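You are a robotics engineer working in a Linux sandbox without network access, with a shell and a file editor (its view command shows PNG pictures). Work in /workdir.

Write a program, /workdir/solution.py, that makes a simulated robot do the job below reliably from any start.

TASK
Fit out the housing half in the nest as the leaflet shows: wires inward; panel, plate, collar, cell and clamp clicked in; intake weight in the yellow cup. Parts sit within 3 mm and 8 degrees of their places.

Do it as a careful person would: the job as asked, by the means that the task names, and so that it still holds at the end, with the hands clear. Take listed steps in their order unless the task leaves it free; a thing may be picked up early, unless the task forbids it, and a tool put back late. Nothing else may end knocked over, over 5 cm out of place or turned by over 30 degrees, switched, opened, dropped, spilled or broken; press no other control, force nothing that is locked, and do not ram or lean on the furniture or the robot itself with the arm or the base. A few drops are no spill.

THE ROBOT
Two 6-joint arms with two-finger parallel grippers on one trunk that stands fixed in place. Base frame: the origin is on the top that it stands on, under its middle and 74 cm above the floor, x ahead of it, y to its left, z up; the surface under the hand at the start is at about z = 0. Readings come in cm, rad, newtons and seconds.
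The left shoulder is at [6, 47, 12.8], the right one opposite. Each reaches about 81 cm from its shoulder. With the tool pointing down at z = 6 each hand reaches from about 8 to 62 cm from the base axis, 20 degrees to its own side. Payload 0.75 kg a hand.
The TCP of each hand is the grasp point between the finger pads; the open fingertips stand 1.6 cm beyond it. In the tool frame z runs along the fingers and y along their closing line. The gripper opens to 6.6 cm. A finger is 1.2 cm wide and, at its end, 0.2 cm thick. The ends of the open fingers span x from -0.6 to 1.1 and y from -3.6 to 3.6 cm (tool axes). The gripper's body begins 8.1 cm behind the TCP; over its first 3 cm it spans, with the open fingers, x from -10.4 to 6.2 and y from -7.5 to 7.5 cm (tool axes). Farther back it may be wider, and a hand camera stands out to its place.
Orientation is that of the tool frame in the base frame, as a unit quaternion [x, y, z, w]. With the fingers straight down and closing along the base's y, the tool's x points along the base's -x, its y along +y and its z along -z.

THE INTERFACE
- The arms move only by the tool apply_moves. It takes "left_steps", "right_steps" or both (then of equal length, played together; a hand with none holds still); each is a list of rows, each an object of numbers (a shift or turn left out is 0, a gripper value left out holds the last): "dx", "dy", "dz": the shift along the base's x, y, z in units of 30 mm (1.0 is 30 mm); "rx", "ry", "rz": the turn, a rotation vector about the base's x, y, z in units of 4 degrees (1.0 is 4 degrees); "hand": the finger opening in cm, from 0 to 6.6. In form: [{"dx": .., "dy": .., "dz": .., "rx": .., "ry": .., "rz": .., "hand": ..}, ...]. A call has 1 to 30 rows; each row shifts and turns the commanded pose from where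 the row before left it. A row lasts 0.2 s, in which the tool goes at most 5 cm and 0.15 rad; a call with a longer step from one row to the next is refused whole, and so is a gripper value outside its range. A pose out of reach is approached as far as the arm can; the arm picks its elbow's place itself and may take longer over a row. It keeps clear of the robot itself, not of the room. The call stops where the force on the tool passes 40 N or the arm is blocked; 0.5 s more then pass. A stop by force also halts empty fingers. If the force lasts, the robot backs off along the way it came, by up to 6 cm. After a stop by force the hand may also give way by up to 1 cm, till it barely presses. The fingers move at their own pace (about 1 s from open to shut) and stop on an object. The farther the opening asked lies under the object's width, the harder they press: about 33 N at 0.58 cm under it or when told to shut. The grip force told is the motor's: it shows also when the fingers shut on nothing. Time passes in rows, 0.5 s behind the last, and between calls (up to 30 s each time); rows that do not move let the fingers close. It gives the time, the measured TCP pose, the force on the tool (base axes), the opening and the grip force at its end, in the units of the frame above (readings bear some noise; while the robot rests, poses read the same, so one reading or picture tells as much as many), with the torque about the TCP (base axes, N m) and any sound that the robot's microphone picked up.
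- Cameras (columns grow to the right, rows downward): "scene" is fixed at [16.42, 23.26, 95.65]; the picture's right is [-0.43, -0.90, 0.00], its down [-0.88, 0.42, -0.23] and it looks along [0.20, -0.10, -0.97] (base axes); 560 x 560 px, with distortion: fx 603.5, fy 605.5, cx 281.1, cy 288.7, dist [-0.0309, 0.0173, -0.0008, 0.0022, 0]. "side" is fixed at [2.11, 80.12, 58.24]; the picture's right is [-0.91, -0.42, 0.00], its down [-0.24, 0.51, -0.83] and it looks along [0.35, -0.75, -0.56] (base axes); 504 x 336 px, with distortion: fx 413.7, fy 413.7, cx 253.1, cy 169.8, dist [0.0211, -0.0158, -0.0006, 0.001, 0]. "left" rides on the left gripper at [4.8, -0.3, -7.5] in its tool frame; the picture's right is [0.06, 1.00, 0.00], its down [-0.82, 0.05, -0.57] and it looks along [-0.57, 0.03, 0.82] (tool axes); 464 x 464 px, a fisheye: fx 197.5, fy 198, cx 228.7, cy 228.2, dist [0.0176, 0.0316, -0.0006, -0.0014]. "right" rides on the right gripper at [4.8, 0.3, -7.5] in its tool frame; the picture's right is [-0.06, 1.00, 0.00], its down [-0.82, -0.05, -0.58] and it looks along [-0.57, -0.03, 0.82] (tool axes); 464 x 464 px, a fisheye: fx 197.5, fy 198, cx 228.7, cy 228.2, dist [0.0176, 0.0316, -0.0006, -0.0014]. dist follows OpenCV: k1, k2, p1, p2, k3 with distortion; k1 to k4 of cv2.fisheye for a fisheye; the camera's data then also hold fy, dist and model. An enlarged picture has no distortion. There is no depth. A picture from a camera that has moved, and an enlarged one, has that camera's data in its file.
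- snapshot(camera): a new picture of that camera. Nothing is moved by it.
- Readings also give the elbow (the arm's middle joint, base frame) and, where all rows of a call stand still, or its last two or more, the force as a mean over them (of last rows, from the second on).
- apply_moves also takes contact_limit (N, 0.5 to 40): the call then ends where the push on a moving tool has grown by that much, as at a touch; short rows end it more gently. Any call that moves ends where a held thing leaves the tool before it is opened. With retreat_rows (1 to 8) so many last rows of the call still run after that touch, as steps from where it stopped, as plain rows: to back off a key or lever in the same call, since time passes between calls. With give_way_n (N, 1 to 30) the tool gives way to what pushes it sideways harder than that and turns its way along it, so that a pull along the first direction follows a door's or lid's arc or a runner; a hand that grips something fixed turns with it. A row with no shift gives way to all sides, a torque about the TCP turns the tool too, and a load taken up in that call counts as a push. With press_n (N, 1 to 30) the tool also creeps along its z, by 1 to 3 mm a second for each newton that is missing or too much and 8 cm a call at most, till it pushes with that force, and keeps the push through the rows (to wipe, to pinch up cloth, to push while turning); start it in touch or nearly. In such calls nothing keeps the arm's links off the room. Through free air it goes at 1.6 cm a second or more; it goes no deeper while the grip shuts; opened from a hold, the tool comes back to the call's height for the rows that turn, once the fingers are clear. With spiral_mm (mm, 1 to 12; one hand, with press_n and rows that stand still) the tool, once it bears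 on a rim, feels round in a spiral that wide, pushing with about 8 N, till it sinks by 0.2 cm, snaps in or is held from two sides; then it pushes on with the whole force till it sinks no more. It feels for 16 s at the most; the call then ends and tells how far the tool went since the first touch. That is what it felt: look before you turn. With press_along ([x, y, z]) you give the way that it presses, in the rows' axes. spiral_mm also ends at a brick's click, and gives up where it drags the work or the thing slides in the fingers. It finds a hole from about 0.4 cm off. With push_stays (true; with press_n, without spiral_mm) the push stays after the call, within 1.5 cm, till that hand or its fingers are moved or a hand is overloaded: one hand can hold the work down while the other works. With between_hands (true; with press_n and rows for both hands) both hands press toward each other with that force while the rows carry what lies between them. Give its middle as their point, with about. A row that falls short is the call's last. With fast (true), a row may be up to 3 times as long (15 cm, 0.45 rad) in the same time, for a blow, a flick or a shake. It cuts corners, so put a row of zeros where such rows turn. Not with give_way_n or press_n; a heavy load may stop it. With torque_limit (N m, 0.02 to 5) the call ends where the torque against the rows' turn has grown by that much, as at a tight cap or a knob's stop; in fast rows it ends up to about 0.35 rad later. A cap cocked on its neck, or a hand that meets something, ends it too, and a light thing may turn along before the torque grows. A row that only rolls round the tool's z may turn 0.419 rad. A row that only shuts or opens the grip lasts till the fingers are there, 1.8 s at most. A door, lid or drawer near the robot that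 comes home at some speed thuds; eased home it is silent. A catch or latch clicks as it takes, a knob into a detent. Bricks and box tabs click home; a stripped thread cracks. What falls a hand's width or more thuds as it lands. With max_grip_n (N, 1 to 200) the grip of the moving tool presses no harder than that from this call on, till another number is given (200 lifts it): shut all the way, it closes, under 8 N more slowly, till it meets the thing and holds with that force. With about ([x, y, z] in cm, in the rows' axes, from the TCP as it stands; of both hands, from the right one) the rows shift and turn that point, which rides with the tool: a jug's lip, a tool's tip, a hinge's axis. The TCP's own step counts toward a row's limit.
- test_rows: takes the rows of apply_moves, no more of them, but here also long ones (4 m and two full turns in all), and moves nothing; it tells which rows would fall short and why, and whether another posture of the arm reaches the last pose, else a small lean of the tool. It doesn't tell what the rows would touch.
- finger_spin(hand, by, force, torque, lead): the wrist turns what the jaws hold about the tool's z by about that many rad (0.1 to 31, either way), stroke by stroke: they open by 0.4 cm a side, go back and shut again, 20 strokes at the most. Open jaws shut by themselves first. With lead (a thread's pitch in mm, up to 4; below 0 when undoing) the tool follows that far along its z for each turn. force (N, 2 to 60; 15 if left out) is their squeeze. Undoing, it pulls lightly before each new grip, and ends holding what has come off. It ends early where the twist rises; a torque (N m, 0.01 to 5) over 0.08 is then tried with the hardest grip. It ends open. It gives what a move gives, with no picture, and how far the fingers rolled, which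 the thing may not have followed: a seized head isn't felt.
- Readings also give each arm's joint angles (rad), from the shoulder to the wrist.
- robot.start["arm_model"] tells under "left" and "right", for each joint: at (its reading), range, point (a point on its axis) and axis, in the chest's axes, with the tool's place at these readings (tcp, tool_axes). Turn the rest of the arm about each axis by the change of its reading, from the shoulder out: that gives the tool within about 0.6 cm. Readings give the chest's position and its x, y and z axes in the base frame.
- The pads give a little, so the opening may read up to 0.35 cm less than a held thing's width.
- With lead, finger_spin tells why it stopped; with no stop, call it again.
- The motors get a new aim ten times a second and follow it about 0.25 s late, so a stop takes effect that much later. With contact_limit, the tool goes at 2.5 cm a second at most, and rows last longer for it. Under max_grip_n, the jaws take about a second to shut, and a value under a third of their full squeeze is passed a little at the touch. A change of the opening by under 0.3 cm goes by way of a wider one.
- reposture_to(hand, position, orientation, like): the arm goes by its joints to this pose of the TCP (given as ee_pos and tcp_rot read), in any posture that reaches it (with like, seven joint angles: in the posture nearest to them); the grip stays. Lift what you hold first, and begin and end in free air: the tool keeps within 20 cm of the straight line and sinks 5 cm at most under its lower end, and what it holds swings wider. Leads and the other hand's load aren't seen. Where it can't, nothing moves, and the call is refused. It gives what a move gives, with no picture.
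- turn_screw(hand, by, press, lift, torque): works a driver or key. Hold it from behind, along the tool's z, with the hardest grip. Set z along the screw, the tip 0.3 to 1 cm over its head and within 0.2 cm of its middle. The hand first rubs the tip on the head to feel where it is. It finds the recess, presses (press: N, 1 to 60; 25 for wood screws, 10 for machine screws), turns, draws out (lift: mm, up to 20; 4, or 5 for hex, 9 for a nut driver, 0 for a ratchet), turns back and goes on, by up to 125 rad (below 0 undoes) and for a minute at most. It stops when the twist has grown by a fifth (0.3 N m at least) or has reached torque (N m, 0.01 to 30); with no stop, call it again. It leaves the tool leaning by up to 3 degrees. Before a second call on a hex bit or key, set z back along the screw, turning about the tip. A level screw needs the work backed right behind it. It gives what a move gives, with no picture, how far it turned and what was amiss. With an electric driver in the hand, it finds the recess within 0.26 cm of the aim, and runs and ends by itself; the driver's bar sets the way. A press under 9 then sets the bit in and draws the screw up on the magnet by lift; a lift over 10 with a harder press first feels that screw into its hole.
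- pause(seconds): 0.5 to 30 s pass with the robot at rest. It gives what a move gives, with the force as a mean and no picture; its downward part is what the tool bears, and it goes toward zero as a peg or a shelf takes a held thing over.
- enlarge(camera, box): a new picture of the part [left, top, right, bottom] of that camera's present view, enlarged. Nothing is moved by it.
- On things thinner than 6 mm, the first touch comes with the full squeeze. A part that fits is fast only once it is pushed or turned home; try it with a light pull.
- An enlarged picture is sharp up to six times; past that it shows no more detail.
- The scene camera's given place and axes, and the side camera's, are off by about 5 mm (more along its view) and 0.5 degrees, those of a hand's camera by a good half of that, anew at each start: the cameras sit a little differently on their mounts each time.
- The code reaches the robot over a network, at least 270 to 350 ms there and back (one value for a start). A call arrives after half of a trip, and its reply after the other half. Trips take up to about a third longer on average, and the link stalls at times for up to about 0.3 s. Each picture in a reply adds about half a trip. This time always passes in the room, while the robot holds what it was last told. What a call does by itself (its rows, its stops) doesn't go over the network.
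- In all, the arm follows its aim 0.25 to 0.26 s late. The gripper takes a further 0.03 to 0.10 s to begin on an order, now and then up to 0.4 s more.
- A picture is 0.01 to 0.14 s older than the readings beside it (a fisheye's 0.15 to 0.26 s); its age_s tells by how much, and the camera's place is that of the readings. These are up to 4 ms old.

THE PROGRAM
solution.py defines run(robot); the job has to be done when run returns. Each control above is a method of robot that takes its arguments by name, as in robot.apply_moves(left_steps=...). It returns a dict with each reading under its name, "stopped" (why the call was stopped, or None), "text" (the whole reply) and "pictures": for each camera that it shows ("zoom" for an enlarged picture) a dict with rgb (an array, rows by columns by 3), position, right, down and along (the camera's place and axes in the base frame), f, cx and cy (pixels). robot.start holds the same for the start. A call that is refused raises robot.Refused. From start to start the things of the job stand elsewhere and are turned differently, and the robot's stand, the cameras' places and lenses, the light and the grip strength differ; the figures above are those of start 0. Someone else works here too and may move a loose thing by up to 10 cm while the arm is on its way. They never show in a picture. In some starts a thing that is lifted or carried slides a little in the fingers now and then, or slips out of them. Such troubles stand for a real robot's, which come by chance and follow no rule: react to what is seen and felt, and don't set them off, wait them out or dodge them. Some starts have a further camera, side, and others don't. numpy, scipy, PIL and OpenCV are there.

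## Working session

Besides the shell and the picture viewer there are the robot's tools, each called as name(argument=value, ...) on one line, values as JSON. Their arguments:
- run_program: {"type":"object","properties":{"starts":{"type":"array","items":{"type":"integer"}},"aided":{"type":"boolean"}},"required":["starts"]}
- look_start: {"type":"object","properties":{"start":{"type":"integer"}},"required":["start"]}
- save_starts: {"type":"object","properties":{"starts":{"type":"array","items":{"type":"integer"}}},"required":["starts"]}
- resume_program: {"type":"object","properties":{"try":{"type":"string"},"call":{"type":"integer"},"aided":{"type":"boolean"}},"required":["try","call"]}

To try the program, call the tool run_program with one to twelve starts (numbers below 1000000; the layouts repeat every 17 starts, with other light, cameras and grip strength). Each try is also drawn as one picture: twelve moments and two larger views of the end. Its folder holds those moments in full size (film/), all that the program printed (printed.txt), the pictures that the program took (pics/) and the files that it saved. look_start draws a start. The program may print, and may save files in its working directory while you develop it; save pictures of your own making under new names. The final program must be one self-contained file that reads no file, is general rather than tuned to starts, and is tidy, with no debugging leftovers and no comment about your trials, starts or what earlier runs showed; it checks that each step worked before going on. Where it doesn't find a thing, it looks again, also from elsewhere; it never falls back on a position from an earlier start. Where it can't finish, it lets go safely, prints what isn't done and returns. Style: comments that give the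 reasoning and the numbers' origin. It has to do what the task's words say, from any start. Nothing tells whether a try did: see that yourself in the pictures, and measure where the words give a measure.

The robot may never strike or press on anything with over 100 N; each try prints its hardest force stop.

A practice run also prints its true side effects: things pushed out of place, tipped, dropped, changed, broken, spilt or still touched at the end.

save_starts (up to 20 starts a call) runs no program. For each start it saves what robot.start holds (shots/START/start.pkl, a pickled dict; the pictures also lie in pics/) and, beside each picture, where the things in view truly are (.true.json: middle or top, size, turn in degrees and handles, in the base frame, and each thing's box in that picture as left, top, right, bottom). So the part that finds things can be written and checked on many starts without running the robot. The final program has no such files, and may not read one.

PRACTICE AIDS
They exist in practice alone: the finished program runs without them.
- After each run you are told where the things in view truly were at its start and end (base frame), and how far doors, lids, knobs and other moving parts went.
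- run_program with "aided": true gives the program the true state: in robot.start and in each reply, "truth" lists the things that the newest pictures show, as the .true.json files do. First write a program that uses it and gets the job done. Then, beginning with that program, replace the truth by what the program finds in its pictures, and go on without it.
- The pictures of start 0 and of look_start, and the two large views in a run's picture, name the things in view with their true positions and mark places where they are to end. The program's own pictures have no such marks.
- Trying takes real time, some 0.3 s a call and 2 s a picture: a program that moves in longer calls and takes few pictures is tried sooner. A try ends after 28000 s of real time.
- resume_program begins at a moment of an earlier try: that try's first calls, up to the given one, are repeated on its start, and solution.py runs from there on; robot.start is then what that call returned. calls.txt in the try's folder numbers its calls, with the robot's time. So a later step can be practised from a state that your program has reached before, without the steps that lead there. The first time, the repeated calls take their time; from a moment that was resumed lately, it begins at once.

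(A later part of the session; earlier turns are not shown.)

```bash
cd /workdir && wc -l src/*.py && cat tmp/ed.py && cat tmp/main.py && cat src/g_job.py
```

```text
    80 src/a_geom.py
   336 src/b_vision.py
   216 src/c_models.py
   295 src/d_arm.py
   341 src/e_look.py
   211 src/f_hands.py
   360 src/g_job.py
  1839 total
A,B,C,D,E_,F,G=['/workdir/src/'+x for x in('a_geom.py','b_vision.py','c_models.py','d_arm.py','e_look.py','f_hands.py','g_job.py')]
def sub(f,a,b,n=1):
    s=open(f).read(); assert s.count(a)==n,(f,a,s.count(a)); open(f,'w').write(s.replace(a,b))
def between(f,a,b,new):
    s=open(f).read(); i=s.index(a); j=s.index(b,i) if b else len(s); open(f,'w').write(s[:i]+new+s[j:])
def main(robot):
    j,k=load_state(robot,'/workdir/runs/041_start210/state_175.pkl')
    for a in j.arms: a.popped=False
    _click=Job.click; n=[0]
    def click(j,arm):
        n[0]+=1
        if arm.held=='panel': wires(j,'before click')
        if n[0]==1:   # leave the panel loose, as if it had sprung out
            j.inside.add('panel'); j.let_go(arm); return
        if n[0]==2: arm.popped=True
        _click(j,arm)
    Job.click=click
    _pick=Hands.pick
    def pick(j,arm,name,hold,*a,**k):
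        _pick(j,arm,name,hold._replace(grip=turn('y',-13)@hold.grip) if name=='plate' else hold,*a,**k)
        if name=='plate': arm.gripped=arm.in_hand=arm.in_hand@turn('y',-13)
    Hands.pick=pick
    j.undone=['panel','plate']; Job.begin=lambda j:None
    print(work(j)); attempt(j,Job.finish); j.scene(); peek(j,(-2,-9,0),(0,5,0),r=8)


# ---------------------------------------------------------------- the job
# The table beside the board, where the housing came from, is free for standing the clamp up.
SPARE = shift(-7, 21, TABLE)


class Job(Hands):
    """The leaflet's steps. Each can be taken up again from whatever state a mishap has left."""

    def __init__(self, robot):
        super().__init__(robot)
        self.undone = list(ORDER)
        self.again = 0  # how often the present step has gone wrong

    def begin(self):
        """Find the nest, and let each hand learn its camera's place and its own error over the bare board."""
        self.park(self.right)
        self.park(self.left)
        self.find_nest()
        self.find('housing')
        for arm, y in ((self.right, -7), (self.left, -3)):
            arm.move(hand(-9, 2 * y + 15 * (arm is self.left), 20), hand(-9, y, 6.5), speed=15, wobble=1.3)
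            self.calibrate(arm)
            self.look(arm)
            if arm is self.right:
                self.park(arm)
        self.withdraw(self.left)

    def homes(self, name):
        """Where a part can be put to be taken afresh, each with a cost."""
        if name == 'clamp':
            # It is stood up a quarter turn at a time. On its side, its back is to face away from the nest.
            feet, _, side, back = CLAMP_RESTS
            return [(cost, SPARE @ turn('z', yaw) @ way @ turn('z', end))
                    for cost, way in ((0, feet), (8, side), (16, back)) for yaw in (-40, 0, 40) for end in (0, 180)]
        if name == 'pump':
            # One that has rolled far is rolled back in stages.
            return [(abs(roll) / 5, CRADLES[name] @ turn('y', roll)) for roll in (0, -30, 30, -60, 60)]
        if name in OVALS:
            # Once the panel is fitted, its cradle serves the plate too. Where the hand has no room to slant, an oval is
            # first laid on the table beside the tray, which is just within its wires' reach.
            cradles = [(0, CRADLES[name])] + [(1, CRADLES['panel'])] * ('panel' in self.inside)
            beside = [(8, shift(7.5, 14.4, TABLE + .35) @ turn('x', tilt)) for tilt in (90, -90)]
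            return cradles + beside + self.flat_spots(name)
        return [(0, CRADLES[name])]

    def flat_spots(self, name):
        """The three nearest places where an oval can lie flat with room for a finger at each end."""
        pose, heights, found = self.poses[name], self.relief(name), []
        flat = levelled(pose, 0) @ turn('x', 90 * np.sign(pose[2, 1]))
        for move in sorted(lattice([3, 3, 0, 0, 0, 0], [.6] * 6), key=np.linalg.norm)[9:]:
            under = heights_over(heights, corners_of(name, twist(move) @ flat))
            spot = shift(*move[:2], .07 - under.min()) @ flat
            # Nothing stands higher under it than what bears most of it.
            even = np.quantile(under, .35) < under.min() + .1
            if even and room(heights, hand(*spot[:3, 3], heading(spot) + 90), OPEN + .6) > .2:
                found.append((12 + np.linalg.norm(move), spot))
        return found[:3]

    def handy(self, name):
        """Whether a part lies so that it can be taken with its usual hold."""
        pose, hold = self.poses[name], USUAL[name]
        arm, tool = self.right if name == 'collar' else self.left, pose @ hold.grip
        if name in ('pump', 'collar'):
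            # Both hands have to fit, and the tube must not be strained.
            cm, degrees = apart(pose, CRADLES[name])
            return degrees < 5 and cm < .5 or degrees < 16 and cm < 1.5 and arm.reaches(raised(tool, 2.2))
        return (pose[2, 2] > np.cos(np.radians(25)) and room(self.relief(name), tool, hold.width + 1.4) > .05
                and arm.reaches(tool) and arm.reaches(shift(z=4.5) @ tool) and (name != 'clamp' or arm.clears(tool, 8)))

    def present(self, name):
        """Find a part if it is not known, and put it back the right way up if it lies awkwardly."""
        for _ in range(4):
            if name not in self.poses:
                self.find(name)
            pose = self.poses[name]
            if name in ('cell', 'collar'):
                # Round, so any side may count as the top.
                self.poses[name] = pose @ turn('x', -np.degrees(np.arctan2(pose[2, 1], pose[2, 2])))
            if name == 'clamp' and abs(heading(pose)) > 90:
                # Alike from both ends, so the nearer way round will do.
                self.poses[name] = pose @ turn('z', 180)
            if self.handy(name):
                return
            self.shift_part(name, self.homes(name))
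        raise Trouble(f'the {name} will not lie so that it can be taken')

    def fetch(self, arm, name, *heights):
        """Have a part in this hand, with its usual hold."""
        if arm.held != name:
            self.present(name)
            if self.again and not any(other.held for other in self.arms):
                # A mishap, or putting it right, may have pulled at the housing by the wires.
                self.seat_housing()
            for other in self.arms:
                if other is not arm and not other.held:
                    self.park(other)
            self.pick(arm, name, USUAL[name], *heights)

    def click(self, arm):
        """A part snaps in under some 5 N; the second push is for one that rubs. An oval may be rolled unseen in the
        fingers by more than the 8 degrees that its catches take, so it is also rocked both ways."""
        name = arm.held
        for newtons, roll in [(9, 0), (14, 0)] + [(9, 8), (9, -8)] * (name in OVALS):
            if not arm.snapped:
                arm.press(self.over(arm, 0, roll=roll), newtons)
        if not arm.snapped:
            raise Trouble(f'the {name} did not click in')
        self.inside.add(name)
        self.heed_pop('panel')
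        self.let_go(arm)
        self.heed_pop(name)
        if name not in self.inside:
            raise Trouble(f'the {name} has sprung out again')

    def heed_pop(self, suspect):
        """A pop tells that a part has sprung out, but not which. As the fingers open, it is the one that they held.
        At other times it is the panel, the only one that slack wires can get under."""
        if suspect in self.inside and (self.left.popped or self.right.popped):
            self.left.popped = self.right.popped = False
            self.inside.remove(suspect)
            self.poses[suspect] = self.place(suspect)

    def housing_sits(self, pose):
        """Barrel and handle are within 2.5 mm of their places, and no corner rides on a stop."""
        points = np.array([(0, 0, 0), (-6, 0, 0), (0, -10, 0), (0, 10, 0), (-13, 8, 0)])
        off = put(pose, points) - points
        return np.linalg.norm(off[:2, :2], axis=1).max() < .25 and off[:, 2].max() < .35

    def check_housing(self):
        """A look from the left hand, which leaves the housing's height open."""
        arm = self.left
        if distance(arm.pose, shift(-3)) > 16:
            arm.move(hand(-5, 3, 7, -40), speed=12)
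        self.level.discard('housing')
        self.see(arm, 'housing')
        if self.housing_sits(self.poses['housing']):
            self.expect('housing', levelled(self.poses['housing'], 0))
        return 'housing' in self.level

    def seat_housing(self):
        """A push can drive the light housing up the stops' chamfers, so this is done again after each part."""
        arm = self.left
        if not arm.held:
            if 'housing' not in self.poses:
                self.find('housing')
            near = distance(self.poses['housing'], PLACES['housing']) < 1.5
            if near and self.check_housing():
                return
            self.pick(arm, 'housing', USUAL['housing'], (4, 2.5) if near else (8, 2.5), 2.5)
        cm, degrees = apart(arm.pose @ arm.in_hand, PLACES['housing'])
        if cm < 1 and degrees < 4:
            self.carry([arm], .6, [.6], [.4])
            self.bring([arm], (.3,))
        else:
            self.carry([arm], 4.5, [4.5], [3])
            self.bring([arm], (2.2, 1.5), .15)
        arm.move(self.over(arm, 0), speed=3, wobble=1)
        self.let_go(arm, 2)
        self.poses['housing'] = self.last['housing']
        if not self.check_housing():
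            raise Trouble('the housing does not sit in the nest')

    def seat(self, name, clear, way, heights, looks=(2.2,), onward=()):
        """Fetch a part, carry it along a way, lower it by these heights, and click it in. The way clears the housing's
        rim and what is fitted; the last height leaves the part just over its catches. A white part's way ends
        outside the housing, over the brown board, where a slide in the fingers shows; from there it goes `onward`."""
        arm = self.left
        if name not in self.inside:
            self.fetch(arm, name, looks)
            self.carry([arm], clear, *way)
            if onward:
                self.see(arm, name)
                arm.move(*(self.over(arm, *point) for point in onward), speed=6, wobble=1.3)
            self.bring([arm], heights)
            self.click(arm)

    def seat_cell(self):
        self.seat('cell', 4, ([4], [2.5]), (1.6, .8))

    def seat_collar(self):
        """A short tube ties the collar to the pump, so a hand takes each and they travel together."""
        left, right = self.arms
        if 'collar' not in self.inside:
            if not (left.held and right.held):
                self.put_back()
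                self.present('pump')
                self.last['collar'] = self.poses['pump'] @ inv(CRADLES['pump']) @ CRADLES['collar']
                self.present('collar')
                self.fetch(left, 'pump')
                right.move(shift(0, -14, 11) @ CRADLES['collar'] @ USUAL['collar'].grip, speed=15)
                self.pick(right, 'collar', USUAL['collar'])
            self.forget('weight')
            self.carry(self.arms, 5, [5], [2.8])
            self.bring(self.arms, (1.8, .9))
            self.click(right)
        if right.pose[1, 3] > -20:
            right.move(shift(0, -10, 8) @ right.pose)
        self.park(right)

    def lies(self, pose, name, cm):
        """Whether a pose is so near to a thing's place. Of the 3 mm and 8 degrees allowed, some is kept for the look."""
        return (np.array(apart(pose, self.place(name))) < [cm, 6]).all()

    def lay(self, name, cm, gap):
        """A part that does not click is looked at, and lifted into its place again till it lies this near to it."""
        arm = self.left
        for _ in range(4):
            if name not in self.poses or self.look(arm, name)[name] < SEEN:
                self.forget(name)
                self.find(name)
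            pose = self.poses[name]
            if name == 'weight':
                # Round, so any side may count as the top. On the board it lies as high as in the cup.
                self.poses[name] = pose @ turn('y', np.degrees(np.arctan2(pose[2, 0], pose[2, 2])))
                if pose[2, 3] < PLACES[name][2, 3] + .35:
                    self.expect(name, levelled(self.poses[name], PLACES[name][2, 3]))
            if self.lies(self.poses[name], name, cm):
                return self.park(self.right)
            arm = self.shift_part(name, [(0, self.place(name))], gap)
            self.expect(name, self.place(name))
        raise Trouble(f'the {name} does not lie in its place')

    def seat_pump(self):
        """The fingers don't fit into the pump's box, so it is let go 6 mm over its bed."""
        arm = self.left
        if 'pump' not in self.inside:
            if arm.held:
                self.bring([arm], (.6,))
                self.let_go(arm)
                self.expect('pump', self.place('pump'))
            self.lay('pump', .28, .6)
            self.forget('pump')
            self.inside.add('pump')

    def seat_clamp(self):
        self.seat('clamp', 6, ([6], [3.2]), (2.2, 1), looks=(6, 2.5))

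    def seat_weight(self):
        """The weight hangs on the collar's stiff tube, which carries it over the cup. So it is only lifted if it has
        come down beside its place."""
        arm = self.left
        self.expect('weight', PLACES['weight'])
        arm.move(shift(z=2) @ arm.pose, shift(z=4) @ PLACES['weight'] @ USUAL['weight'].grip, wobble=1.3, gap=4)
        self.lay('weight', .22, .1)

    def seat_panel(self):
        """The lamp's wires lie behind the pump's cradle and would catch on its horns. The panel rises as the cell's
        wires slacken, and goes 2.5 cm too far, so that they are drawn over the horns and come down by the housing.
        The cell's wires have 11 cm to spare, which would fall across the slot; so the panel comes down over the pump,
        6 cm farther in, and lays them there."""
        self.seat('panel', 3.2, ([7, 7], [9, 2], [7, -2.5, 2]), (1, .5), onward=([9, 0, -6], [4.2, 0, -6], [3.5, 0, -2], [2]))

    def seat_plate(self):
        """Its wires are nearly stretched. Should it not go in, they are drawn inward all the same."""
        inward = ([7, 0, 4], [3.5, 0, 3]) if self.again else ([3.5],)
        self.seat('plate', 3.5, ([3.5, 0, -2.3],), (1, .5), onward=(*inward, [2]))

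    def put_back(self):
        """Return what is held to where it can be taken afresh. The light collar cannot drag the pump far."""
        arms = [arm for arm in self.arms if arm.held]
        names = [arm.held for arm in arms]
        if names == ['collar'] and arms[0].goal is None and distance(arms[0].pose, CRADLES['collar']) > 3.5:
            self.lower(arms[0])
        elif arms:
            usual = dict(CRADLES, clamp=SPARE @ CLAMP_RESTS[0])
            self.set_down({arm: usual[arm.held] if arm.goal is None else arm.goal for arm in arms})
        for name in names + ['collar'] * ('pump' in names):
            self.forget(name)

    def recover(self):
        """After a mishap, see what is still in the fingers. One that has failed three times is put back, for a new hold."""
        for arm in self.arms:
            if arm.held:
                arm.fingers(0)
                if not arm.grips():
                    # What has fallen may have dragged its partner along.
                    if arm.held in ('pump', 'collar'):
                        self.forget('pump')
                        self.forget('collar')
                    self.let_go(arm)
            elif arm.pose[2, 3] < 4:
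                self.withdraw(arm)
        stays = self.left.held == 'housing' or self.left.held == 'pump' and 'collar' in self.inside
        if self.again % 3 == 0 and not stays or any(arm.held and arm.goal is not None for arm in self.arms):
            self.put_back()
        if not self.right.held:
            self.park(self.right)
        if 'housing' in self.last and 'housing' not in self.poses:
            self.seat_housing()

    def inspect(self):
        """What has sprung out, or is not in its place as the scene camera shows it, is marked to be done anew."""
        seen = self.survey()
        self.heed_pop('panel')
        # The pump has play in its box, and the clamp could not have clicked in over it anywhere else.
        wrong = {name for name in ORDER if name != 'pump' and seen[name][1] < SEEN} | {'panel'} - self.inside
        self.poses['housing'] = seen['housing'][0]
        if not self.housing_sits(self.poses['housing']):
            wrong.add('housing')
        if not self.lies(seen['weight'][0], 'weight', .27):
            wrong.add('weight')
        for name in wrong & self.inside:
            self.inside.remove(name)
            self.last[name] = self.place(name)
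        self.undone = [name for name in ORDER if name in wrong]

    def finish(self):
        """Leave nothing in the fingers, and the hands clear."""
        for arm in self.arms[::-1]:
            if arm.held:
                self.lower(arm)
        for arm in self.arms[::-1]:
            self.park(arm)


# The leaflet's order. Pump and collar are one picture there; the collar clicks first, while the pump can still follow.
ORDER = 'housing', 'cell', 'collar', 'pump', 'clamp', 'weight', 'panel', 'plate'
STEPS = dict(housing=[Job.seat_housing], cell=[Job.seat_cell, Job.seat_housing], collar=[Job.seat_collar],
             pump=[Job.seat_pump, Job.seat_housing], clamp=[Job.seat_clamp, Job.seat_housing], weight=[Job.seat_weight],
             panel=[Job.seat_panel], plate=[Job.seat_plate])
ATTEMPTS = 9  # three tries with each of three holds


def attempt(job, step):
    """Whether a step got done, at the first go or after recovering from its mishaps."""
    for job.again in range(ATTEMPTS):
        try:
            if job.again:
                job.recover()
            step(job)
            return True
        except (Trouble, job.robot.Refused) as trouble:
            print(f'{step.__name__}: {trouble}')
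    return False


def work(job):
    """Whether the job got done and passed its inspection. What fails that is done anew, three times at the most."""
    if attempt(job, Job.begin):
        for _ in range(4):
            while job.undone:
                if not all(attempt(job, step) for step in STEPS[job.undone[0]]):
                    return False
                job.undone.pop(0)
            if not attempt(job, Job.inspect):
                return False
            if not job.undone:
                return True
    return False


def run(robot):
    job, done = Job(robot), False
    try:
        done = work(job)
    finally:
        attempt(job, Job.finish)
        print('Done.' if done else 'Not done: ' + ', '.join(job.undone or ['the last inspection']))
```

```bash
cd /workdir && cat src/a_geom.py src/e_look.py
```

```text
"""Fit out the housing half in the nest, in the leaflet's order.

The scene camera finds the nest and the loose things. Before each grip and each fit, a hand's camera lays models of
the things over its picture. That measures the part and the housing, and it corrects the arm's own readings, which
are some degrees off. Each step is checked, by the fingers' opening, the click or a look. After a mishap, the part
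is searched for, put back so that it can be taken afresh, and fitted anew.

Lengths are in cm and angles in degrees, unless a name or a comment says otherwise. A pose is a 4 x 4 matrix, and a
twist is a shift and a rotation vector (rad).
"""
from collections import Counter, namedtuple
from contextlib import suppress
from itertools import chain

import cv2
import numpy as np
from scipy.linalg import block_diag
from scipy.ndimage import gaussian_filter1d
from scipy.spatial import ConvexHull
from scipy.spatial.transform import Rotation


# ---------------------------------------------------------------- poses
def unit(v):
    v = np.asarray(v, float)
    return v / (np.linalg.norm(v, axis=-1, keepdims=True) + 1e-12)


def frame(rotation=np.eye(3), place=(0, 0, 0)):
    pose = np.eye(4)
    pose[:3, :3], pose[:3, 3] = rotation, place
    return pose


def shift(x=0, y=0, z=0):
    return frame(place=(x, y, z))


def turn(axis, degrees):
    return frame(Rotation.from_euler(axis, degrees, degrees=True).as_matrix())


def inv(pose):
    return frame(pose[:3, :3].T, -pose[:3, :3].T @ pose[:3, 3])


def put(pose, points):
    """Points of a pose's own frame, in the outer frame."""
    return np.asarray(points, float) @ pose[:3, :3].T + pose[:3, 3]


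def twist(v):
    return frame(Rotation.from_rotvec(v[3:]).as_matrix(), v[:3])


def untwist(pose):
    return np.r_[pose[:3, 3], Rotation.from_matrix(pose[:3, :3]).as_rotvec()]


def step_between(a, b):
    """Shift and turn (about a's own origin, in the outer axes) that bring pose a to pose b."""
    return np.r_[b[:3, 3] - a[:3, 3], Rotation.from_matrix(b[:3, :3] @ a[:3, :3].T).as_rotvec()]


def stepped(pose, step):
    return frame(Rotation.from_rotvec(step[3:]).as_matrix() @ pose[:3, :3], pose[:3, 3] + step[:3])


def apart(a, b):
    """Distance (cm) and angle (degrees) between two poses."""
    step = step_between(a, b)
    return np.linalg.norm(step[:3]), np.degrees(np.linalg.norm(step[3:]))


def heading(pose):
    """Which way its x points, as seen from above."""
    return np.degrees(np.arctan2(pose[1, 0], pose[0, 0]))


UP, DOWN = np.array([0, 0, 1]), turn('y', 180)


# ---------------------------------------------------------------- looking
BENCH = (-30, 25, -35, 50)  # the part of the table, round the nest, that is searched for loose things
SEEN = .45  # a thing that is there shows 0.6 of its edges or more; chance lines up 0.4 at the most
# Beside its own shoulder each hand is out of the scene camera's way (base frame).
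PARKS = dict(left=hand(16, 64, 28, yaw=-40), right=hand(22, -32, 28))


def levelled(pose, height):
    return shift(*pose[:2, 3], height) @ turn('z', heading(pose))


def distance(a, b):
    """Between two poses, as seen from above."""
    return np.linalg.norm((a - b)[:2, 3])


def right_way_up(views, name, pose):
    """An oval's outline is alike from both faces. The wired one bears a green or a yellow circuit board, which
    colours a third of its middle, while the other is black and white."""
    vote = 0
    for view in views:
        facing = unit(put(inv(pose), view.pose[:3, 3]))[1]
        face = np.array([oval(.2 * np.sign(facing), 1.8 * size, 1.1 * size) for size in np.linspace(.2, 1, 9)])
        rgb = sample(np.float32(view.rgb), view.project(put(pose, face)))
        coloured = np.mean(np.ptp(rgb, axis=2) > .18 * rgb.max(2) + 3)
        vote += (abs(facing) > .5) * facing * OVALS[name] * np.clip(coloured - .15, -.15, .15)
    return pose @ turn('x', 180) if vote < 0 else pose


def rolled(view, pose):
    """The pump's pose, turned about its axis to where a close view shows its intake. That is good to some 4 degrees,
    so a turn counts only where it lines up clearly more edges. The outlet's tube can pass for half of them."""
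    rolls = np.arange(-90, 91, 3)
    found = [evidence(view, dict(intake=pose @ turn('y', roll)), pose, np.zeros((1, 6)), .05) for roll in rolls]
    scores = gaussian_filter1d([score[0] / STEP / max(count, 5) for score, count in found], 1.5)
    return pose @ turn('y', rolls[scores.argmax()]) if scores.max() > max(.56, scores[len(rolls) // 2] + .15) else pose


class Bench:
    """What is known of the things, and the ways to find out more."""

    def __init__(self, robot):
        self.robot = robot
        self.left, self.right = self.arms = Arm(robot, 'left'), Arm(robot, 'right')
        self.poses = {}      # where each resting thing was last seen
        self.level = set()   # those of them whose height and tilt are given by what they lie on
        self.inside = set()  # the parts that are seated in the housing
        self.last = {}       # where things were before they went out of sight

    def expect(self, name, pose):
        """Take a thing to lie level at this pose, till a look says better."""
        self.poses[name] = pose
        self.level.add(name)

    def forget(self, name):
        self.level.discard(name)
        if name in self.poses:
            self.last[name] = self.poses.pop(name)

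    def resting(self):
        """The poses of all that rests, with the parts that are seated in the housing."""
        inside = self.inside if 'housing' in self.poses else ()
        return {**self.poses, **{name: self.poses['housing'] @ PLACES[name] for name in inside}}

    def park(self, arm):
        if apart(arm.read, PARKS[arm.side])[0] > 5:
            if arm.pose[2, 3] < 9:
                # Back along the fingers first, away from the work, as far as the arm reaches.
                with suppress(OutOfReach):
                    arm.move(shift(z=max(5 - arm.pose[2, 3], 0)) @ arm.pose @ shift(z=-4), speed=6)
            try:
                arm.move(arm.base @ PARKS[arm.side], speed=15)
            except OutOfReach:
                # The other arm is in the way, so go straight away from it first.
                arm.move(shift(y=10 if arm is self.left else -10) @ arm.pose, arm.base @ PARKS[arm.side])

    def scene(self, point=None, radius=0):
        """The scene camera's view; with a point, the part round it, enlarged."""
        if point is None:
            self.wide = view = take(self.robot, 'scene')
        else:
            view = take(self.robot, 'scene', box_round(self.wide, point, radius))
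        view.pose = self.scene_pose
        return view

    def find_nest(self):
        """Find the brown board anywhere in reach. Its outline is alike from both ends; the stops tell which is which."""
        view = take(self.robot, 'scene')
        spot = spots(view, *SHAPES['nest'], 1, (5, 60, -45, 60), .5, range(0, 180, 5), 1)[0] @ shift(z=-BOARD)
        ways = spot, spot @ shift(*2 * np.mean(BOARD_RIM, 0)) @ turn('z', 180)
        seen, share = fit_best([view], 'nest', ways, spread_of([1, 1, .7], [.5, .5, 3]), (1.2, .6, .3, .2))
        if share < .6:
            raise Trouble('the nest is not in sight')
        # What tilts the nest or lifts it off the table is the camera's own error.
        self.scene_pose = inv(seen) @ view.told
        ray = unit(seen[:3, 3] - view.told[:3, 3])
        place = seen[:3, 3] + ray * (-TABLE - seen[2, 3]) / ray[2]
        self.left.base = self.right.base = inv(shift(*place) @ turn('z', heading(seen)))
        for name, pose in dict(CRADLES, nest=np.eye(4)).items():
            self.expect(name, pose)

    def find(self, name):
        """A clear sight ends the search; else the best of the fair ones will do."""
        for arm in self.arms:
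            self.park(arm)
        wide = self.scene()
        if name == 'housing':
            return self.find_housing(wide)
        best = .55
        for pose, share, level in chain(self.clamps_on_table(wide) if name == 'clamp' else (), self.fallen(name)):
            if share > best:
                best, self.poses[name] = share, pose
                self.level = self.level | {name} if level else self.level - {name}
            if best > (.6 if level else .7):
                return
        if name not in self.poses:
            raise Trouble(f'the {name} is not in sight')

    def find_housing(self, view):
        """It lies on the table, 1 cm lower than in the nest. After a fall it may be tipped by the board or a stop
        under it, and that takes slanting views to measure."""
        guesses = [spot @ shift(z=.5) for spot in spots(view, *SHAPES['housing'], -1.5, BENCH, .4, range(0, 360, 5), 2)]
        pose, share = fit_best([view], 'housing', guesses, spread_of([1, 1, .4], [2, 2, 3]), (.6, .3, .2))
        if share < SEEN or 'housing' in self.last:
            middle = shift(-4, 1.5)
            spot = levelled(pose @ middle if share > SEEN else guesses[0] @ middle, 0)
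            views = self.views_of(spot[:3, 3], 13)
            pose, share = self.pose_in(views, 'housing', [spot @ way @ inv(middle) for way in ATTITUDES['housing']])
        if share < SEEN:
            raise Trouble('the housing is not in sight')
        self.poses['housing'] = pose

    def clamps_on_table(self, wide):
        """Poses of the clamp on the table, each with its share. Black on dark green is faint from afar,
        so the likeliest spots are each enlarged."""
        def on_table(pose):
            return heights_over(heights, put(levelled(pose, TABLE), box(-1, 1, -1, 1, 0, 0))).min() > -.1

        ways = [turn('z', yaw) @ way for way in CLAMP_RESTS for yaw in range(-90, 90, 10)]
        heights = relief(self.resting())
        likeliest = list(filter(on_table, spots(wide, *SHAPES['clamp'], TABLE + 2, BENCH, .2, range(-90, 90, 10), 24)))
        for spot in [self.last[name] for name in self.last if name == 'clamp'] + likeliest[:8]:
            spot = shift(*spot[:2, 3], TABLE)
            view = self.scene(spot[:3, 3] + UP, 7)
            guesses = hunt([view], 'clamp', [spot @ way for way in ways], lattice([4, 4, 0, 0, 0, 0], [.15] * 6), .15)
            # The shifts were across the line of sight; slide each guess along that line, back onto the table.
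            sight = view.pose[:3, 3] - spot[:3, 3]
            guesses = [shift(*sight * (TABLE - corners_of('clamp', guess)[:, 2].min()) / sight[2]) @ guess
                       for guess in guesses[:6]]
            pose, share = fit_best([view], 'clamp', guesses, spread_of([.2, .2, .03], [.3, .3, 6]), (.25, .15, .1))
            if on_table(pose) and share > SEEN:
                yield (pose, share, True) if pose[2, 2] > .9 and 'clamp' not in self.last else self.clamp_at_rest(pose)

    def clamp_at_rest(self, pose):
        """From above, the clamp looks much the same on its feet and on its back; slanting views tell. This far from
        the nest the hand knows its place less well, so each view is fitted alone."""
        views, shifts = self.views_of(pose[:3, 3]), lattice([1.5, 1.5, 0, 0, 0, 0], [.15] * 6)
        for arm in self.arms:
            self.park(arm)
        ways = [levelled(pose, TABLE) @ way for way in CLAMP_RESTS]
        fits = [[fit_best([view], 'clamp', hunt([view], 'clamp', [way], shifts, .15), spread_of(.3, 3), (.25, .15, .1))
                 for view in views] for way in ways]
        shares = [np.mean([share for _, share in found]) for found in fits]
        best = np.argmax(shares)
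        return levelled(fits[best][0][0], TABLE) @ CLAMP_RESTS[best], shares[best], True

    def fallen(self, name):
        """Poses of a part that has fallen, each with its share. It lies within some 8 cm of where it was, at any height
        and tilt. The scene camera shows roughly where; with two slanting views from the hand, the whole pose shows."""
        if name not in self.last:
            return
        spot, heights = levelled(self.last[name], -1), relief(self.resting())
        others = {other: pose for other, pose in self.resting().items() if other not in ('nest', 'housing')}
        above = self.scene(spot[:3, 3], 11.5)
        above.hiders = [(MODELS[other], pose) for other, pose in others.items()]
        guesses = [spot @ way for way in ATTITUDES[name][::2]]
        likely = hunt([above], name, guesses, lattice([8, 8, 0, 0, 0, 0], [.25] * 6), .25)
        taken = list(others.values())
        for _ in range(3):
            # The leaflet, past the tray's far edge, is full of pictures of the parts.
            likely = [pose for pose in likely if pose[0, 3] < 18 and all(distance(pose, other) > 1.2 for other in taken)]
            if not likely:
                return
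            taken.append(likely[0])
            middle = likely[0][:3, 3]
            views = self.views_of(middle)
            pose, share = self.pose_in(views, name, [shift(*middle - spot[:3, 3]) @ spot @ way for way in ATTITUDES[name]])
            # The housing's white edges can pass for a part that is sunk in it.
            if np.mean(heights_over(heights, corners_of(name, pose)) < -.5) < .2:
                yield right_way_up(views, name, pose) if name in OVALS else pose, share, False

    def views_of(self, point, radius=5.5):
        """Enlarged views of what is so near a point: from above, and from two sides that a hand has room for."""
        for arm in self.arms:
            self.park(arm)
        views, heights = [self.scene(point, radius)], relief(self.resting())
        # So far up and back, the fingers are out of the way and the camera looks down at about 45 degrees.
        stands = [hand(*point[:2], 2 + .55 * radius, yaw, lean) @ shift(x=1.5 + .45 * radius)
                  for lean in (-8, 10, 30) for yaw in (-90, 0, -160, 60, -45)]
        for arm in self.arms:
            for stand in stands:
                if len(views) < 3 and arm.reaches(stand) and room(heights, stand, OPEN) > 1 and arm.clears(stand):
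                    with suppress(OutOfReach):
                        arm.move(stand, gap=OPEN, speed=12)
                        self.look(arm)
                        views.append(arm.picture(box_round(self.near, point, radius)))
            if len(views) > 1:
                break
        return views

    def pose_in(self, views, name, guesses):
        """A thing's whole pose and its share, from guesses that are least sure along the scene camera's sight."""
        guesses = hunt(views, name, guesses, lattice([.8, .8, 2.1, 0, 0, 0], [.2, .2, .3, 1, 1, 1]), .2)
        for view in views:
            view.hiders = view.hiders + [(MODELS[other], pose) for other, pose in self.resting().items()]
        return fit_best(views, name, guesses[:10], spread_of(.3, 8), (.4, .25, .15, .1))

    def look(self, arm, focus=None, trusting=False):
        """Take pictures from the hand, and learn from them where the hand and the housing are. The thing in
        `focus` is enlarged and measured too. Returns the share of each thing's edges that agree."""
        doubt, self.near = arm.doubt.copy(), arm.picture()
        shares = self.locate(arm, [self.near], 'housing' if arm.held == 'housing' else None)
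        if focus and focus != 'housing':
            pose = arm.pose @ arm.in_hand if focus == arm.held else self.poses[focus]
            close = arm.picture(box_round(self.near, pose[:3, 3], 4))
            arm.doubt = doubt
            shares = self.locate(arm, [self.near, close], focus, trusting)
            if focus == 'pump' != arm.held:
                self.poses[focus] = rolled(close, self.poses[focus])
        return shares

    def see(self, arm, name, trusting=False):
        """Measure a thing. When `trusting`, a held thing is taken to sit in the fingers as it did."""
        if self.look(arm, name, trusting)[name] < SEEN and not trusting:
            self.forget(name)
            raise Trouble(f'the {name} is not where it should be')

    def freedom(self, arm, name, pose, trusting):
        """How a thing may have moved since it was last seen, and the moves to try if it has gone farther."""
        if name == arm.held:
            # Between flat pads a thing can only slide along them and turn about their closing line.
            # Such a turn does not show where that line is the axis of a round part, or of an oval, seen edge-on.
            blind = name in AXES and abs(arm.gripped[1, AXES[name]]) > .9
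            tilt = 0 if blind else 3 if name == 'housing' else 1
            spread = spread_of([.15, .04, .08], [1, tilt + .01, 1.5]) * (.05 if trusting else 4 if name == 'housing' else 1)
            farther = lattice([.9, 0, .9, 0, .42 * bool(tilt), 0], [.15, 1, .3, 1, .07, 1])
            return Freedom([name], arm.pose @ TIP, spread), farther
        # The housing is light and has play in the nest, so it may always have slid a little.
        cm, degrees, names = (.15, 1, [name, *self.inside]) if name == 'housing' else (.25, 4, [name])
        tipped = spread_of(.3, 2) if name == 'housing' else spread_of(.15, 3)
        spread = spread_of([cm, cm, .03], [.3, .3, degrees]) if name in self.level else tipped
        farther = lattice([1.5, 1.5, 0, 0, 0, .07 * degrees], [.15, .15, 1, 1, 1, .018 * degrees])
        return Freedom(names, shift(*pose[:3, 3]), spread), farther

    def locate(self, arm, views, focus, trusting=False):
        """Fit the hand's error, the housing and the thing in `focus` to these views together, and keep the result."""
        tool, resting = arm.pose, self.resting()
        carried = {other.held: other.pose @ other.gripped for other in self.arms if other.held}
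        poses = {**resting, **{name: pose for name, pose in carried.items() if name == focus}}
        hiders = self.left.hiders() + self.right.hiders()
        hiders += [(MODELS[name], pose) for name, pose in carried.items() if name != focus]
        for view in views:
            view.pose, view.hiders = tool @ arm.mount, hiders
        loose = {name: self.freedom(arm, name, poses[name], trusting) for name in ('housing', focus) if name in poses}
        effect = arm.effect(arm.angles)
        prior = effect @ arm.doubt @ effect.T
        # An error of the hand shows as a move of all that rests, the other way.
        pivot = frame(arm.base[:3, :3], tool[:3, 3])
        freedoms = [freedom for freedom, _ in loose.values()] + [Freedom(list(resting), pivot, prior)]
        moves = np.zeros((len(freedoms), 6))
        if len(views) > 1:
            match = fit(views, poses, freedoms, (.4, .25, .12, .07))
        else:
            # Any such error looks much like a turn of the camera, so only turns are tried: by all edges,
            # then by each thing's alone, in case another has moved.
            span, eye = np.clip(3 * np.sqrt(np.trace(prior[3:, 3:]) / 3) + .02, .05, .16), views[0].pose
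            turns = lattice([0, 0, 0, span, span, .6 * span], [1, 1, 1, .016, .016, .03])
            matches = []
            for guides in (resting, *({name: pose} for name, pose in self.poses.items())):
                moves[-1] = untwist(inv(pivot) @ eye @ twist(search(views[0], guides, eye, turns, .35)) @ inv(eye) @ pivot)
                matches.append(fit(views, poses, freedoms, (.7, .45, .3, .15, .1), moves))
                if matches[-1].shares['nest'] > .65:
                    break
            match = fullest(matches)
        for index, (name, (freedom, farther)) in enumerate(loose.items()):
            # A thing that shows poorly may have gone farther than the fit reaches.
            if match.shares[name] < .6 and name == (focus or 'housing') and not trusting:
                moved = match.poses[name] @ inv(poses[name]) @ freedom.pivot
                far = search(views[-1], {name: match.poses[name]}, moved, farther, .2)
                moves = match.moves.copy()
                moves[index] = untwist(twist(moves[index]) @ twist(far))
                wider = list(freedoms)
                wider[index] = freedom._replace(spread=freedom.spread + np.diag(moves[index] ** 2))
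                match = fullest([match, fit(views, poses, wider, (.3, .2, .12, .07), moves)])
        back = inv(match.poses['nest'])
        arm.learn(back @ tool, match.spreads[-1])
        for name in loose:
            if match.shares[name] < SEEN and not trusting and name == focus:
                continue
            if name == arm.held:
                arm.in_hand = inv(tool) @ match.poses[name]
                # Small differences are the fit's own errors, and must not add up from look to look.
                if name == 'housing' or (np.array(apart(arm.in_hand, arm.gripped)) > [.3, 5]).any():
                    arm.gripped = arm.in_hand
            else:
                step = step_between(self.poses[name], back @ match.poses[name])
                self.poses[name] = stepped(self.poses[name], step * [1, 1, 0, 0, 0, 1] if name in self.level else step)
        for view in views:
            view.pose = arm.pose @ arm.mount
        return match.shares

    def survey(self):
        """Measure all that rests once more, with the scene camera. Returns each thing's pose and share."""
        for arm in self.arms:
            self.park(arm)
        views = [self.scene(np.array([x, y, 0]), 8.5) for x, y in ((-2, -9), (0, 5), (-9, 5))]
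        poses = self.resting()
        # From straight above, heights do not show. What has clicked in can only move with the housing.
        freedoms = [Freedom(names, shift(*poses[names[0]][:3, 3]), spread_of([.15, .15, .01], [.1, .1, 2]))
                    for names in (['housing', *self.inside], ['weight'])]
        freedoms.append(Freedom(list(poses), np.eye(4), spread_of([.05, .05, .01], .05)))
        match = fit(views, poses, freedoms, (.4, .3, .2, .12, .08))
        return {name: (inv(match.poses['nest']) @ match.poses[name], match.shares[name]) for name in poses}

    def calibrate(self, arm):
        """The camera sits some 3 mm off its told place. The grey fingers over the brown board show by how much."""
        for gap in (OPEN, 4.5, 3):
            arm.fingers(gap)
            view = arm.picture()
            view.pose = arm.mount
            view = arm.picture(box_round(view, TIP[:3, 3], 4.8))
            view.pose, view.hiders = arm.mount, []
            fingers = finger_poses(np.eye(4), arm.gap)
            start = search(view, fingers, arm.mount, lattice([.8, .8, 1.2, 0, 0, 0], [.1, .1, .3, 1, 1, 1]), .12)
            match = fit([view], fingers, [Freedom(fingers, arm.mount, spread_of(.5, .05))], (.25, .12, .06, .04), [start])
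            if min(match.shares.values()) > .6:
                arm.mount = arm.mount @ inv(twist(match.moves[0]))
                return
        raise Trouble('the fingers are not in sight')
```

```bash
cd /workdir && cat src/f_hands.py; cat tmp/hs.py; cat build.py
```

```text
# ---------------------------------------------------------------- handling
# A hold is the tool's pose in a thing's frame, the thing's width between the pads, how much less firm it is than
# the best, and how far (cm) the thing may be carried with it.
Hold = namedtuple('Hold', 'grip width cost far', defaults=[0, np.inf])
# The holds for fitting. They keep the fingertips out of the housing's pockets and off the wires and tubes. The lean
# lets the camera see past the fingers, brings the far cradles within reach and parts the hands on pump and collar.
USUAL = dict(housing=Hold(hand(-7.5, 1.27, -1.1, -2.8), 1.5), cell=Hold(hand(0, -.3, .35, 90), 5.04),
             pump=Hold(hand(0, 2.2, -.35, 90, 25), 2.42), collar=Hold(hand(0, .2, .6, -90, 25), 1.7),
             clamp=Hold(hand(0, .2, .5, -90, 25), 3.6), weight=Hold(hand(0, 2.3, -.3, -90), .6),
             panel=Hold(hand(.4, 0, 1.25, 180, 25), .57), plate=Hold(hand(.4, 0, 1.25, 180, 25), .47))
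PALE = 'collar', 'panel', 'plate'  # as white as the housing
SLANT = 53  # degrees; at more, the hand's camera comes as low as the fingertips


def holds(points, yaw, width, lean, depths, turns=(np.eye(4),), asides=(0,)):
    """Holds round these points, with the fingertips so deep past them and their middle so far aside. They face either
    way, lean by up to `lean` degrees, and come in each of these turns. What is listed first is firmest."""
    return [Hold(turned @ shift(*point) @ turn('ZY', (way, leant)) @ hand(.3 + aside, 0, -depth), width,
                 3 * (depths[0] - depth) + .3 * points.index(point) + abs(aside))
            for point in points for way in (yaw, yaw - 180) for leant in range(-lean, lean + 1, 5) for depth in depths
            for turned in turns for aside in asides]


def oval_holds(name):
    """By the faces, by the ends, or across the middle. To stand up an oval that lies flat, the hand takes it by the ends
    and slants by 45 degrees, so that only a corner of each fingertip gets low enough. Across the middle, a finger
    pinches the wires; that serves only to shift an oval whose end lies against something."""
    faces = holds([(0, 0, 1.25)], 0, USUAL[name].width, 50, (0,))
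    ends = holds([(0, 0, 0)], 90, 5.64, 140, (.4, .2, .1), asides=(0, -.4, .4))
    across = holds([(x, 0, 0) for x in (0, -.7, .7, -1.3, 1.3, -1.9, 1.9)], 0, 3.35, 15, (.15, 0),
                   [turn('x', 90), turn('x', -90)])
    return faces + ends + [hold._replace(cost=hold.cost + 5, far=3.5) for hold in across]


# The holds for picking up a part that has fallen. Their widths are the models' own.
HOLDS = dict(
    cell=holds([(x, 0, 0) for x in (0, -1, 1)], 0, 1.43, 30, (.4, .2)) + holds([(0, 0, 0)], 90, 5.04, 25, (-.1, -.35)),
    pump=holds([(0, y, 0) for y in (2.2, 1.2, .2)], 90, 2.42, 25, (.4, .2),
               [turn('y', roll) for roll in range(-90, 91, 10)]),
    collar=holds([(0, 0, 0)], 90, 1.7, 25, (-.6,)) + holds([(-.2, 0, 0)], 0, 2.55, 90, (.4, .2)),
    clamp=holds([(0, 0, .5)], 90, 3.6, 180, (.3, 0, -.3))
    + holds([(x, 0, .8) for x in (1.2, -1.2)], 0, 1.6, 40, (.4,), [np.eye(4), shift(z=1.6) @ turn('x', 180)]),
    weight=holds([(0, y, 0) for y in (2, 1.2, 2.6, 3.2, 3.8)], 90, .62, 25, (.35,))
    + holds([(0, 0, 0)], 90, 1.5, 15, (.3, .1)),
    **{name: oval_holds(name) for name in OVALS})


class Hands(Bench):
    """Picking up, carrying and setting down."""

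    def __init__(self, robot):
        super().__init__(robot)
        self.missed = Counter()  # how often each kind of hold has come up empty

    def relief(self, without):
        return relief({name: pose for name, pose in self.resting().items() if name != without})

    def approach(self, arm, name, hold, height, opening):
        """Bring the open fingers this high over a hold, and look at the thing from there."""
        over, gap = raised(self.poses[name] @ hold.grip, height), min(hold.width + opening, OPEN)
        if not arm.is_at(over, .6) or abs(arm.gap - gap) > .3:
            arm.move(*filter(arm.reaches, [over @ shift(z=-3)]), over, wobble=1.3, gap=gap)
            self.see(arm, name)

    def pick(self, arm, name, hold, heights=(2.2,), opening=1.4):
        """Look at the thing from each of these heights, then take it."""
        def over(height):
            return raised(self.poses[name] @ hold.grip, height)

        self.approach(arm, name, hold, heights[0], opening)
        for height in heights[1:]:
            settle({arm: over(height)}, .25)
            self.see(arm, name)
        if not arm.is_at(over(heights[-1]), .4):
            settle({arm: over(heights[-1])}, .25)
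            self.see(arm, name)
        wanted = over(0)
        self.forget(name)
        settle({arm: wanted}, .15)
        arm.fingers(0)
        # The pads centre the thing and square it up; along them it stays where it was.
        offset = untwist(inv(arm.pose @ TIP) @ wanted @ TIP) * [1, 0, 1, 0, 1, 0]
        arm.held, arm.width, arm.goal, arm.snapped = name, hold.width, None, False
        arm.gripped = arm.in_hand = TIP @ twist(offset) @ inv(hold.grip @ TIP)
        if not arm.grips():
            self.missed[name, hold.width, hold.cost] += 1
            raise Trouble(f'the fingers missed the {name}')

    def let_go(self, arm, wider=.8):
        """Open a little, so as not to shove what stands near, and rise from the thing."""
        self.last[arm.held], arm.held = arm.pose @ arm.in_hand, None
        arm.fingers(arm.width + wider)
        self.withdraw(arm)

    def withdraw(self, arm):
        with suppress(OutOfReach):
            arm.move(raised(arm.pose, 4.5), speed=5)

    def place(self, name):
        """Where a thing belongs, as the housing now lies."""
        return PLACES[name] if name in ('housing', 'weight') else self.poses['housing'] @ PLACES[name]

    def over(self, arm, height, x=0, y=0, roll=0):
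        """The tool's pose that has the held thing so high over where it is bound for, so far aside, and so rolled."""
        # The collar's flange has to pass the inner end of its seat, and the right hand skids 1.4 mm that way as it presses.
        goal = shift(.22 * (arm.held == 'collar')) @ self.place(arm.held) if arm.goal is None else arm.goal
        return shift(x, y, height) @ goal @ turn('y', roll) @ inv(arm.in_hand)

    def carry(self, arms, clear, *way):
        """Lift what the arms hold to the height `clear` over where it is bound for, and take it along a way
        of (height, x, y) from there."""
        rises = {arm: self.over(arm, clear)[2, 3] - arm.pose[2, 3] for arm in arms}
        if max(rises.values()) > .2:
            with suppress(OutOfReach):
                move({arm: [shift(z=max(rise, 0)) @ arm.pose] for arm, rise in rises.items()}, speed=5)
        move({arm: [self.over(arm, *point) for point in way] for arm in arms}, speed=6, wobble=1.3)

    def bring(self, arms, heights, within=.1):
        """Lower what the arms hold by stages, with a look before each."""
        for height in heights:
            for arm in arms:
                if not arm.grips():
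                    raise Trouble(f'the {arm.held} has left the fingers')
                if arm.goal is None:
                    # Over the white housing a white part shows too few edges to be measured anew.
                    self.see(arm, arm.held, trusting=arm.held in PALE)
                else:
                    self.look(arm, arm.held)
            settle({arm: self.over(arm, height) for arm in arms}, within if height == heights[-1] else .2)

    def set_down(self, goals, gap=.15):
        """Take what each of these arms holds to a pose, and let it go this high over it."""
        arms = list(goals)
        for arm in arms:
            arm.goal = goals[arm]
        now, goal = arm.pose @ arm.in_hand, arm.goal
        slotted = arm.held in OVALS and bool(goal[2, 2] > .9)
        if distance(now, goal) < 1.5 and apart(now, goal)[1] < 20:
            self.carry(arms, 1.3, [1.3])
            heights = [1.2 if slotted else gap]
        else:
            # 4 cm over the housing's rim, the longest part clears all that is fitted. The weight just clears the rim,
            # for its tube would lift the housing.
            clear = np.clip(now[2, 3] + 2.5, 1.3 if arm.held == 'weight' else 4, 5) - goal[2, 3]
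            self.carry(arms, clear, [clear], [2.4])
            heights = [1.5, 1.2 if slotted else gap]
        # A thing that touches down early is let go where it is.
        with suppress(Blocked):
            self.bring(arms, heights)
            for aside in (0, .2, -.2, .4, -.4) * slotted:
                # The cradle's slot is only 2 mm wider than an oval, and one that meets a rib stays 8 mm high.
                settle({arm: self.over(arm, 1.2, 0, aside)}, .1)
                arm.press(self.over(arm, 0, 0, aside), 1)
                if (arm.pose @ arm.in_hand - goal)[2, 3] < .5:
                    break
        for arm in arms[::-1]:
            self.let_go(arm)

    def lower(self, arm):
        """Set the held thing down on whatever is straight under it."""
        heights, corners = self.relief(arm.held), corners_of(arm.held, arm.pose @ arm.in_hand)
        fall = min(heights_over(heights, corners).min(), room(heights, arm.pose, arm.gap + .8)) - .2
        with suppress(OutOfReach):
            arm.move(shift(z=-max(fall, 0)) @ arm.pose, speed=3)
        self.let_go(arm)

    def plan(self, name, goals, gap):
        """The arm, hold and goal with which a part can be taken as it lies and set down, with the gripper clear
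        of all else at both ends and as upright as may be. Each goal comes with a cost."""
        pose, heights, plans = self.poses[name], self.relief(name), []
        for hold in HOLDS[name]:
            start = pose @ hold.grip
            # Poses and relief are good to 2 mm, so fingers that seem to graze by less may be tried, at a cost.
            if slant(start) < SLANT and (spare := min(room(heights, start, hold.width + way) for way in (0, 1, 1.3))) > -.2:
                hidden = inv(hold.grip)[0, 3] < -1  # the fingers would be between the camera and the part
                demerit = hold.cost + 2 * self.missed[name, hold.width, hold.cost] + hidden
                demerit -= 4 * min(spare, .3) + 30 * min(spare, 0)
                for cost, goal in goals:
                    end = goal @ hold.grip
                    if distance(pose, goal) < hold.far and slant(end) < SLANT \
                            and room(heights, shift(z=gap) @ end, hold.width + .8) > .05:
                        # A hand that slants by 30 degrees is as unwelcome as 2 mm less room or a half turn.
                        cost += (slant(start) ** 2 + slant(end) ** 2) / 1000 + apart(start, end)[1] / 200
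                        plans.append((cost + demerit, hold, goal))
        barred = set()
        for _, hold, goal in sorted(plans, key=lambda plan: plan[0]):
            ends = pose @ hold.grip, goal @ hold.grip
            for arm in self.arms:
                if (arm, id(hold)) not in barred and all(arm.reaches(shift(z=z) @ end) for z in (4.5, 0) for end in ends) \
                        and abs(arm.solve(ends[0])[0][5] - arm.solve(ends[1])[0][5]) < 3:
                    # Only the clamp, having no wires, can get near the robot's body.
                    if name != 'clamp' or arm.clears(ends[0], 7):
                        return arm, hold, goal
                    barred.add((arm, id(hold)))
        self.forget(name)
        raise Trouble(f'no hold is free on the {name}')

    def shift_part(self, name, goals, gap=.15):
        """Take a part as it lies and set it down at one of these goals. How it then lies has to be seen anew."""
        for _ in range(3):
            pose, (arm, hold, goal) = self.poses[name], self.plan(name, goals, gap)
            self.park(self.left if arm is self.right else self.right)
            self.approach(arm, name, hold, 3.5, 1)
            # Seen from so near, it may turn out to need another hold.
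            if apart(pose, self.poses[name])[1] < 10:
                break
        self.pick(arm, name, hold, (3.5, 2), opening=1)
        self.set_down({arm: goal}, gap)
        return arm
import glob,re,pickle,numpy as np
P=np.array([(0,-9.5),(0,9.5),(-9.9,8.2),(-6,0)])
def worst(x,y,a):
    a=np.radians(a); return np.linalg.norm(np.array([x,y])+a*P[:,::-1]*[-1,1],axis=1).max()
first,later,ends=[],[],[]
for d in sorted(glob.glob('/workdir/runs/035*')+glob.glob('/workdir/runs/04[01]*')):
    L=open(d+'/log.txt').read().split('\n'); k=0; pend=False; last=None; ins=False
    for l in L:
        if 'fingers left 3.5 ' in l: pend=True; last=None
        m=re.search(r'fit \d+ v\d housing \S+ \[(.*?)\]',l)
        if m: last=[float(v) for v in m[1].split()]
        if pend and last and ('STEP' in l or 'PRINT' in l):
            (later if k else first).append((last[0],last[1],last[5],worst(last[0],last[1],last[5]))); k+=1; pend=False
        if 'faults' in l:
            C=pickle.load(open(d+'/calls.pkl','rb')); n=int(l.split()[0]); T={}
            for i in (n-2,n-1,n):
                T.update({t['name']:np.array(t['centre'][:2])-[35.5,10] for t in C[i][2].get('truth') or []})
            print(d[-12:],'survey %.2f %.2f %.2f worst %.2f'%(last[0],last[1],last[5],worst(last[0],last[1],last[5])),'| plate est %.2f true'%(last[0]+np.radians(last[5])*9.5),T['leaded lamp plate'].round(1),'cell est y %.2f true'%(8.2+last[1]-np.radians(last[5])*9.9),T['leaded battery cell'].round(1),'pump',T['leaded pump'].round(1))
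np.set_printoptions(precision=2,suppress=True)
for n,a in(('first',first),('later',later)):
    a=np.array(a); print(n,len(a),'median',np.median(a,0),'sd',a.std(0),np.sort(a[:,3]))
import sys,glob
src=''.join(open(f).read() for f in sorted(glob.glob('/workdir/src/*.py')))
open('/workdir/dev/lib.py','w').write(src)
if len(sys.argv)>1: open('/workdir/solution.py','w').write(src+''.join('\n\n'+open(f).read() for f in sys.argv[1:] if f!='final'))
```

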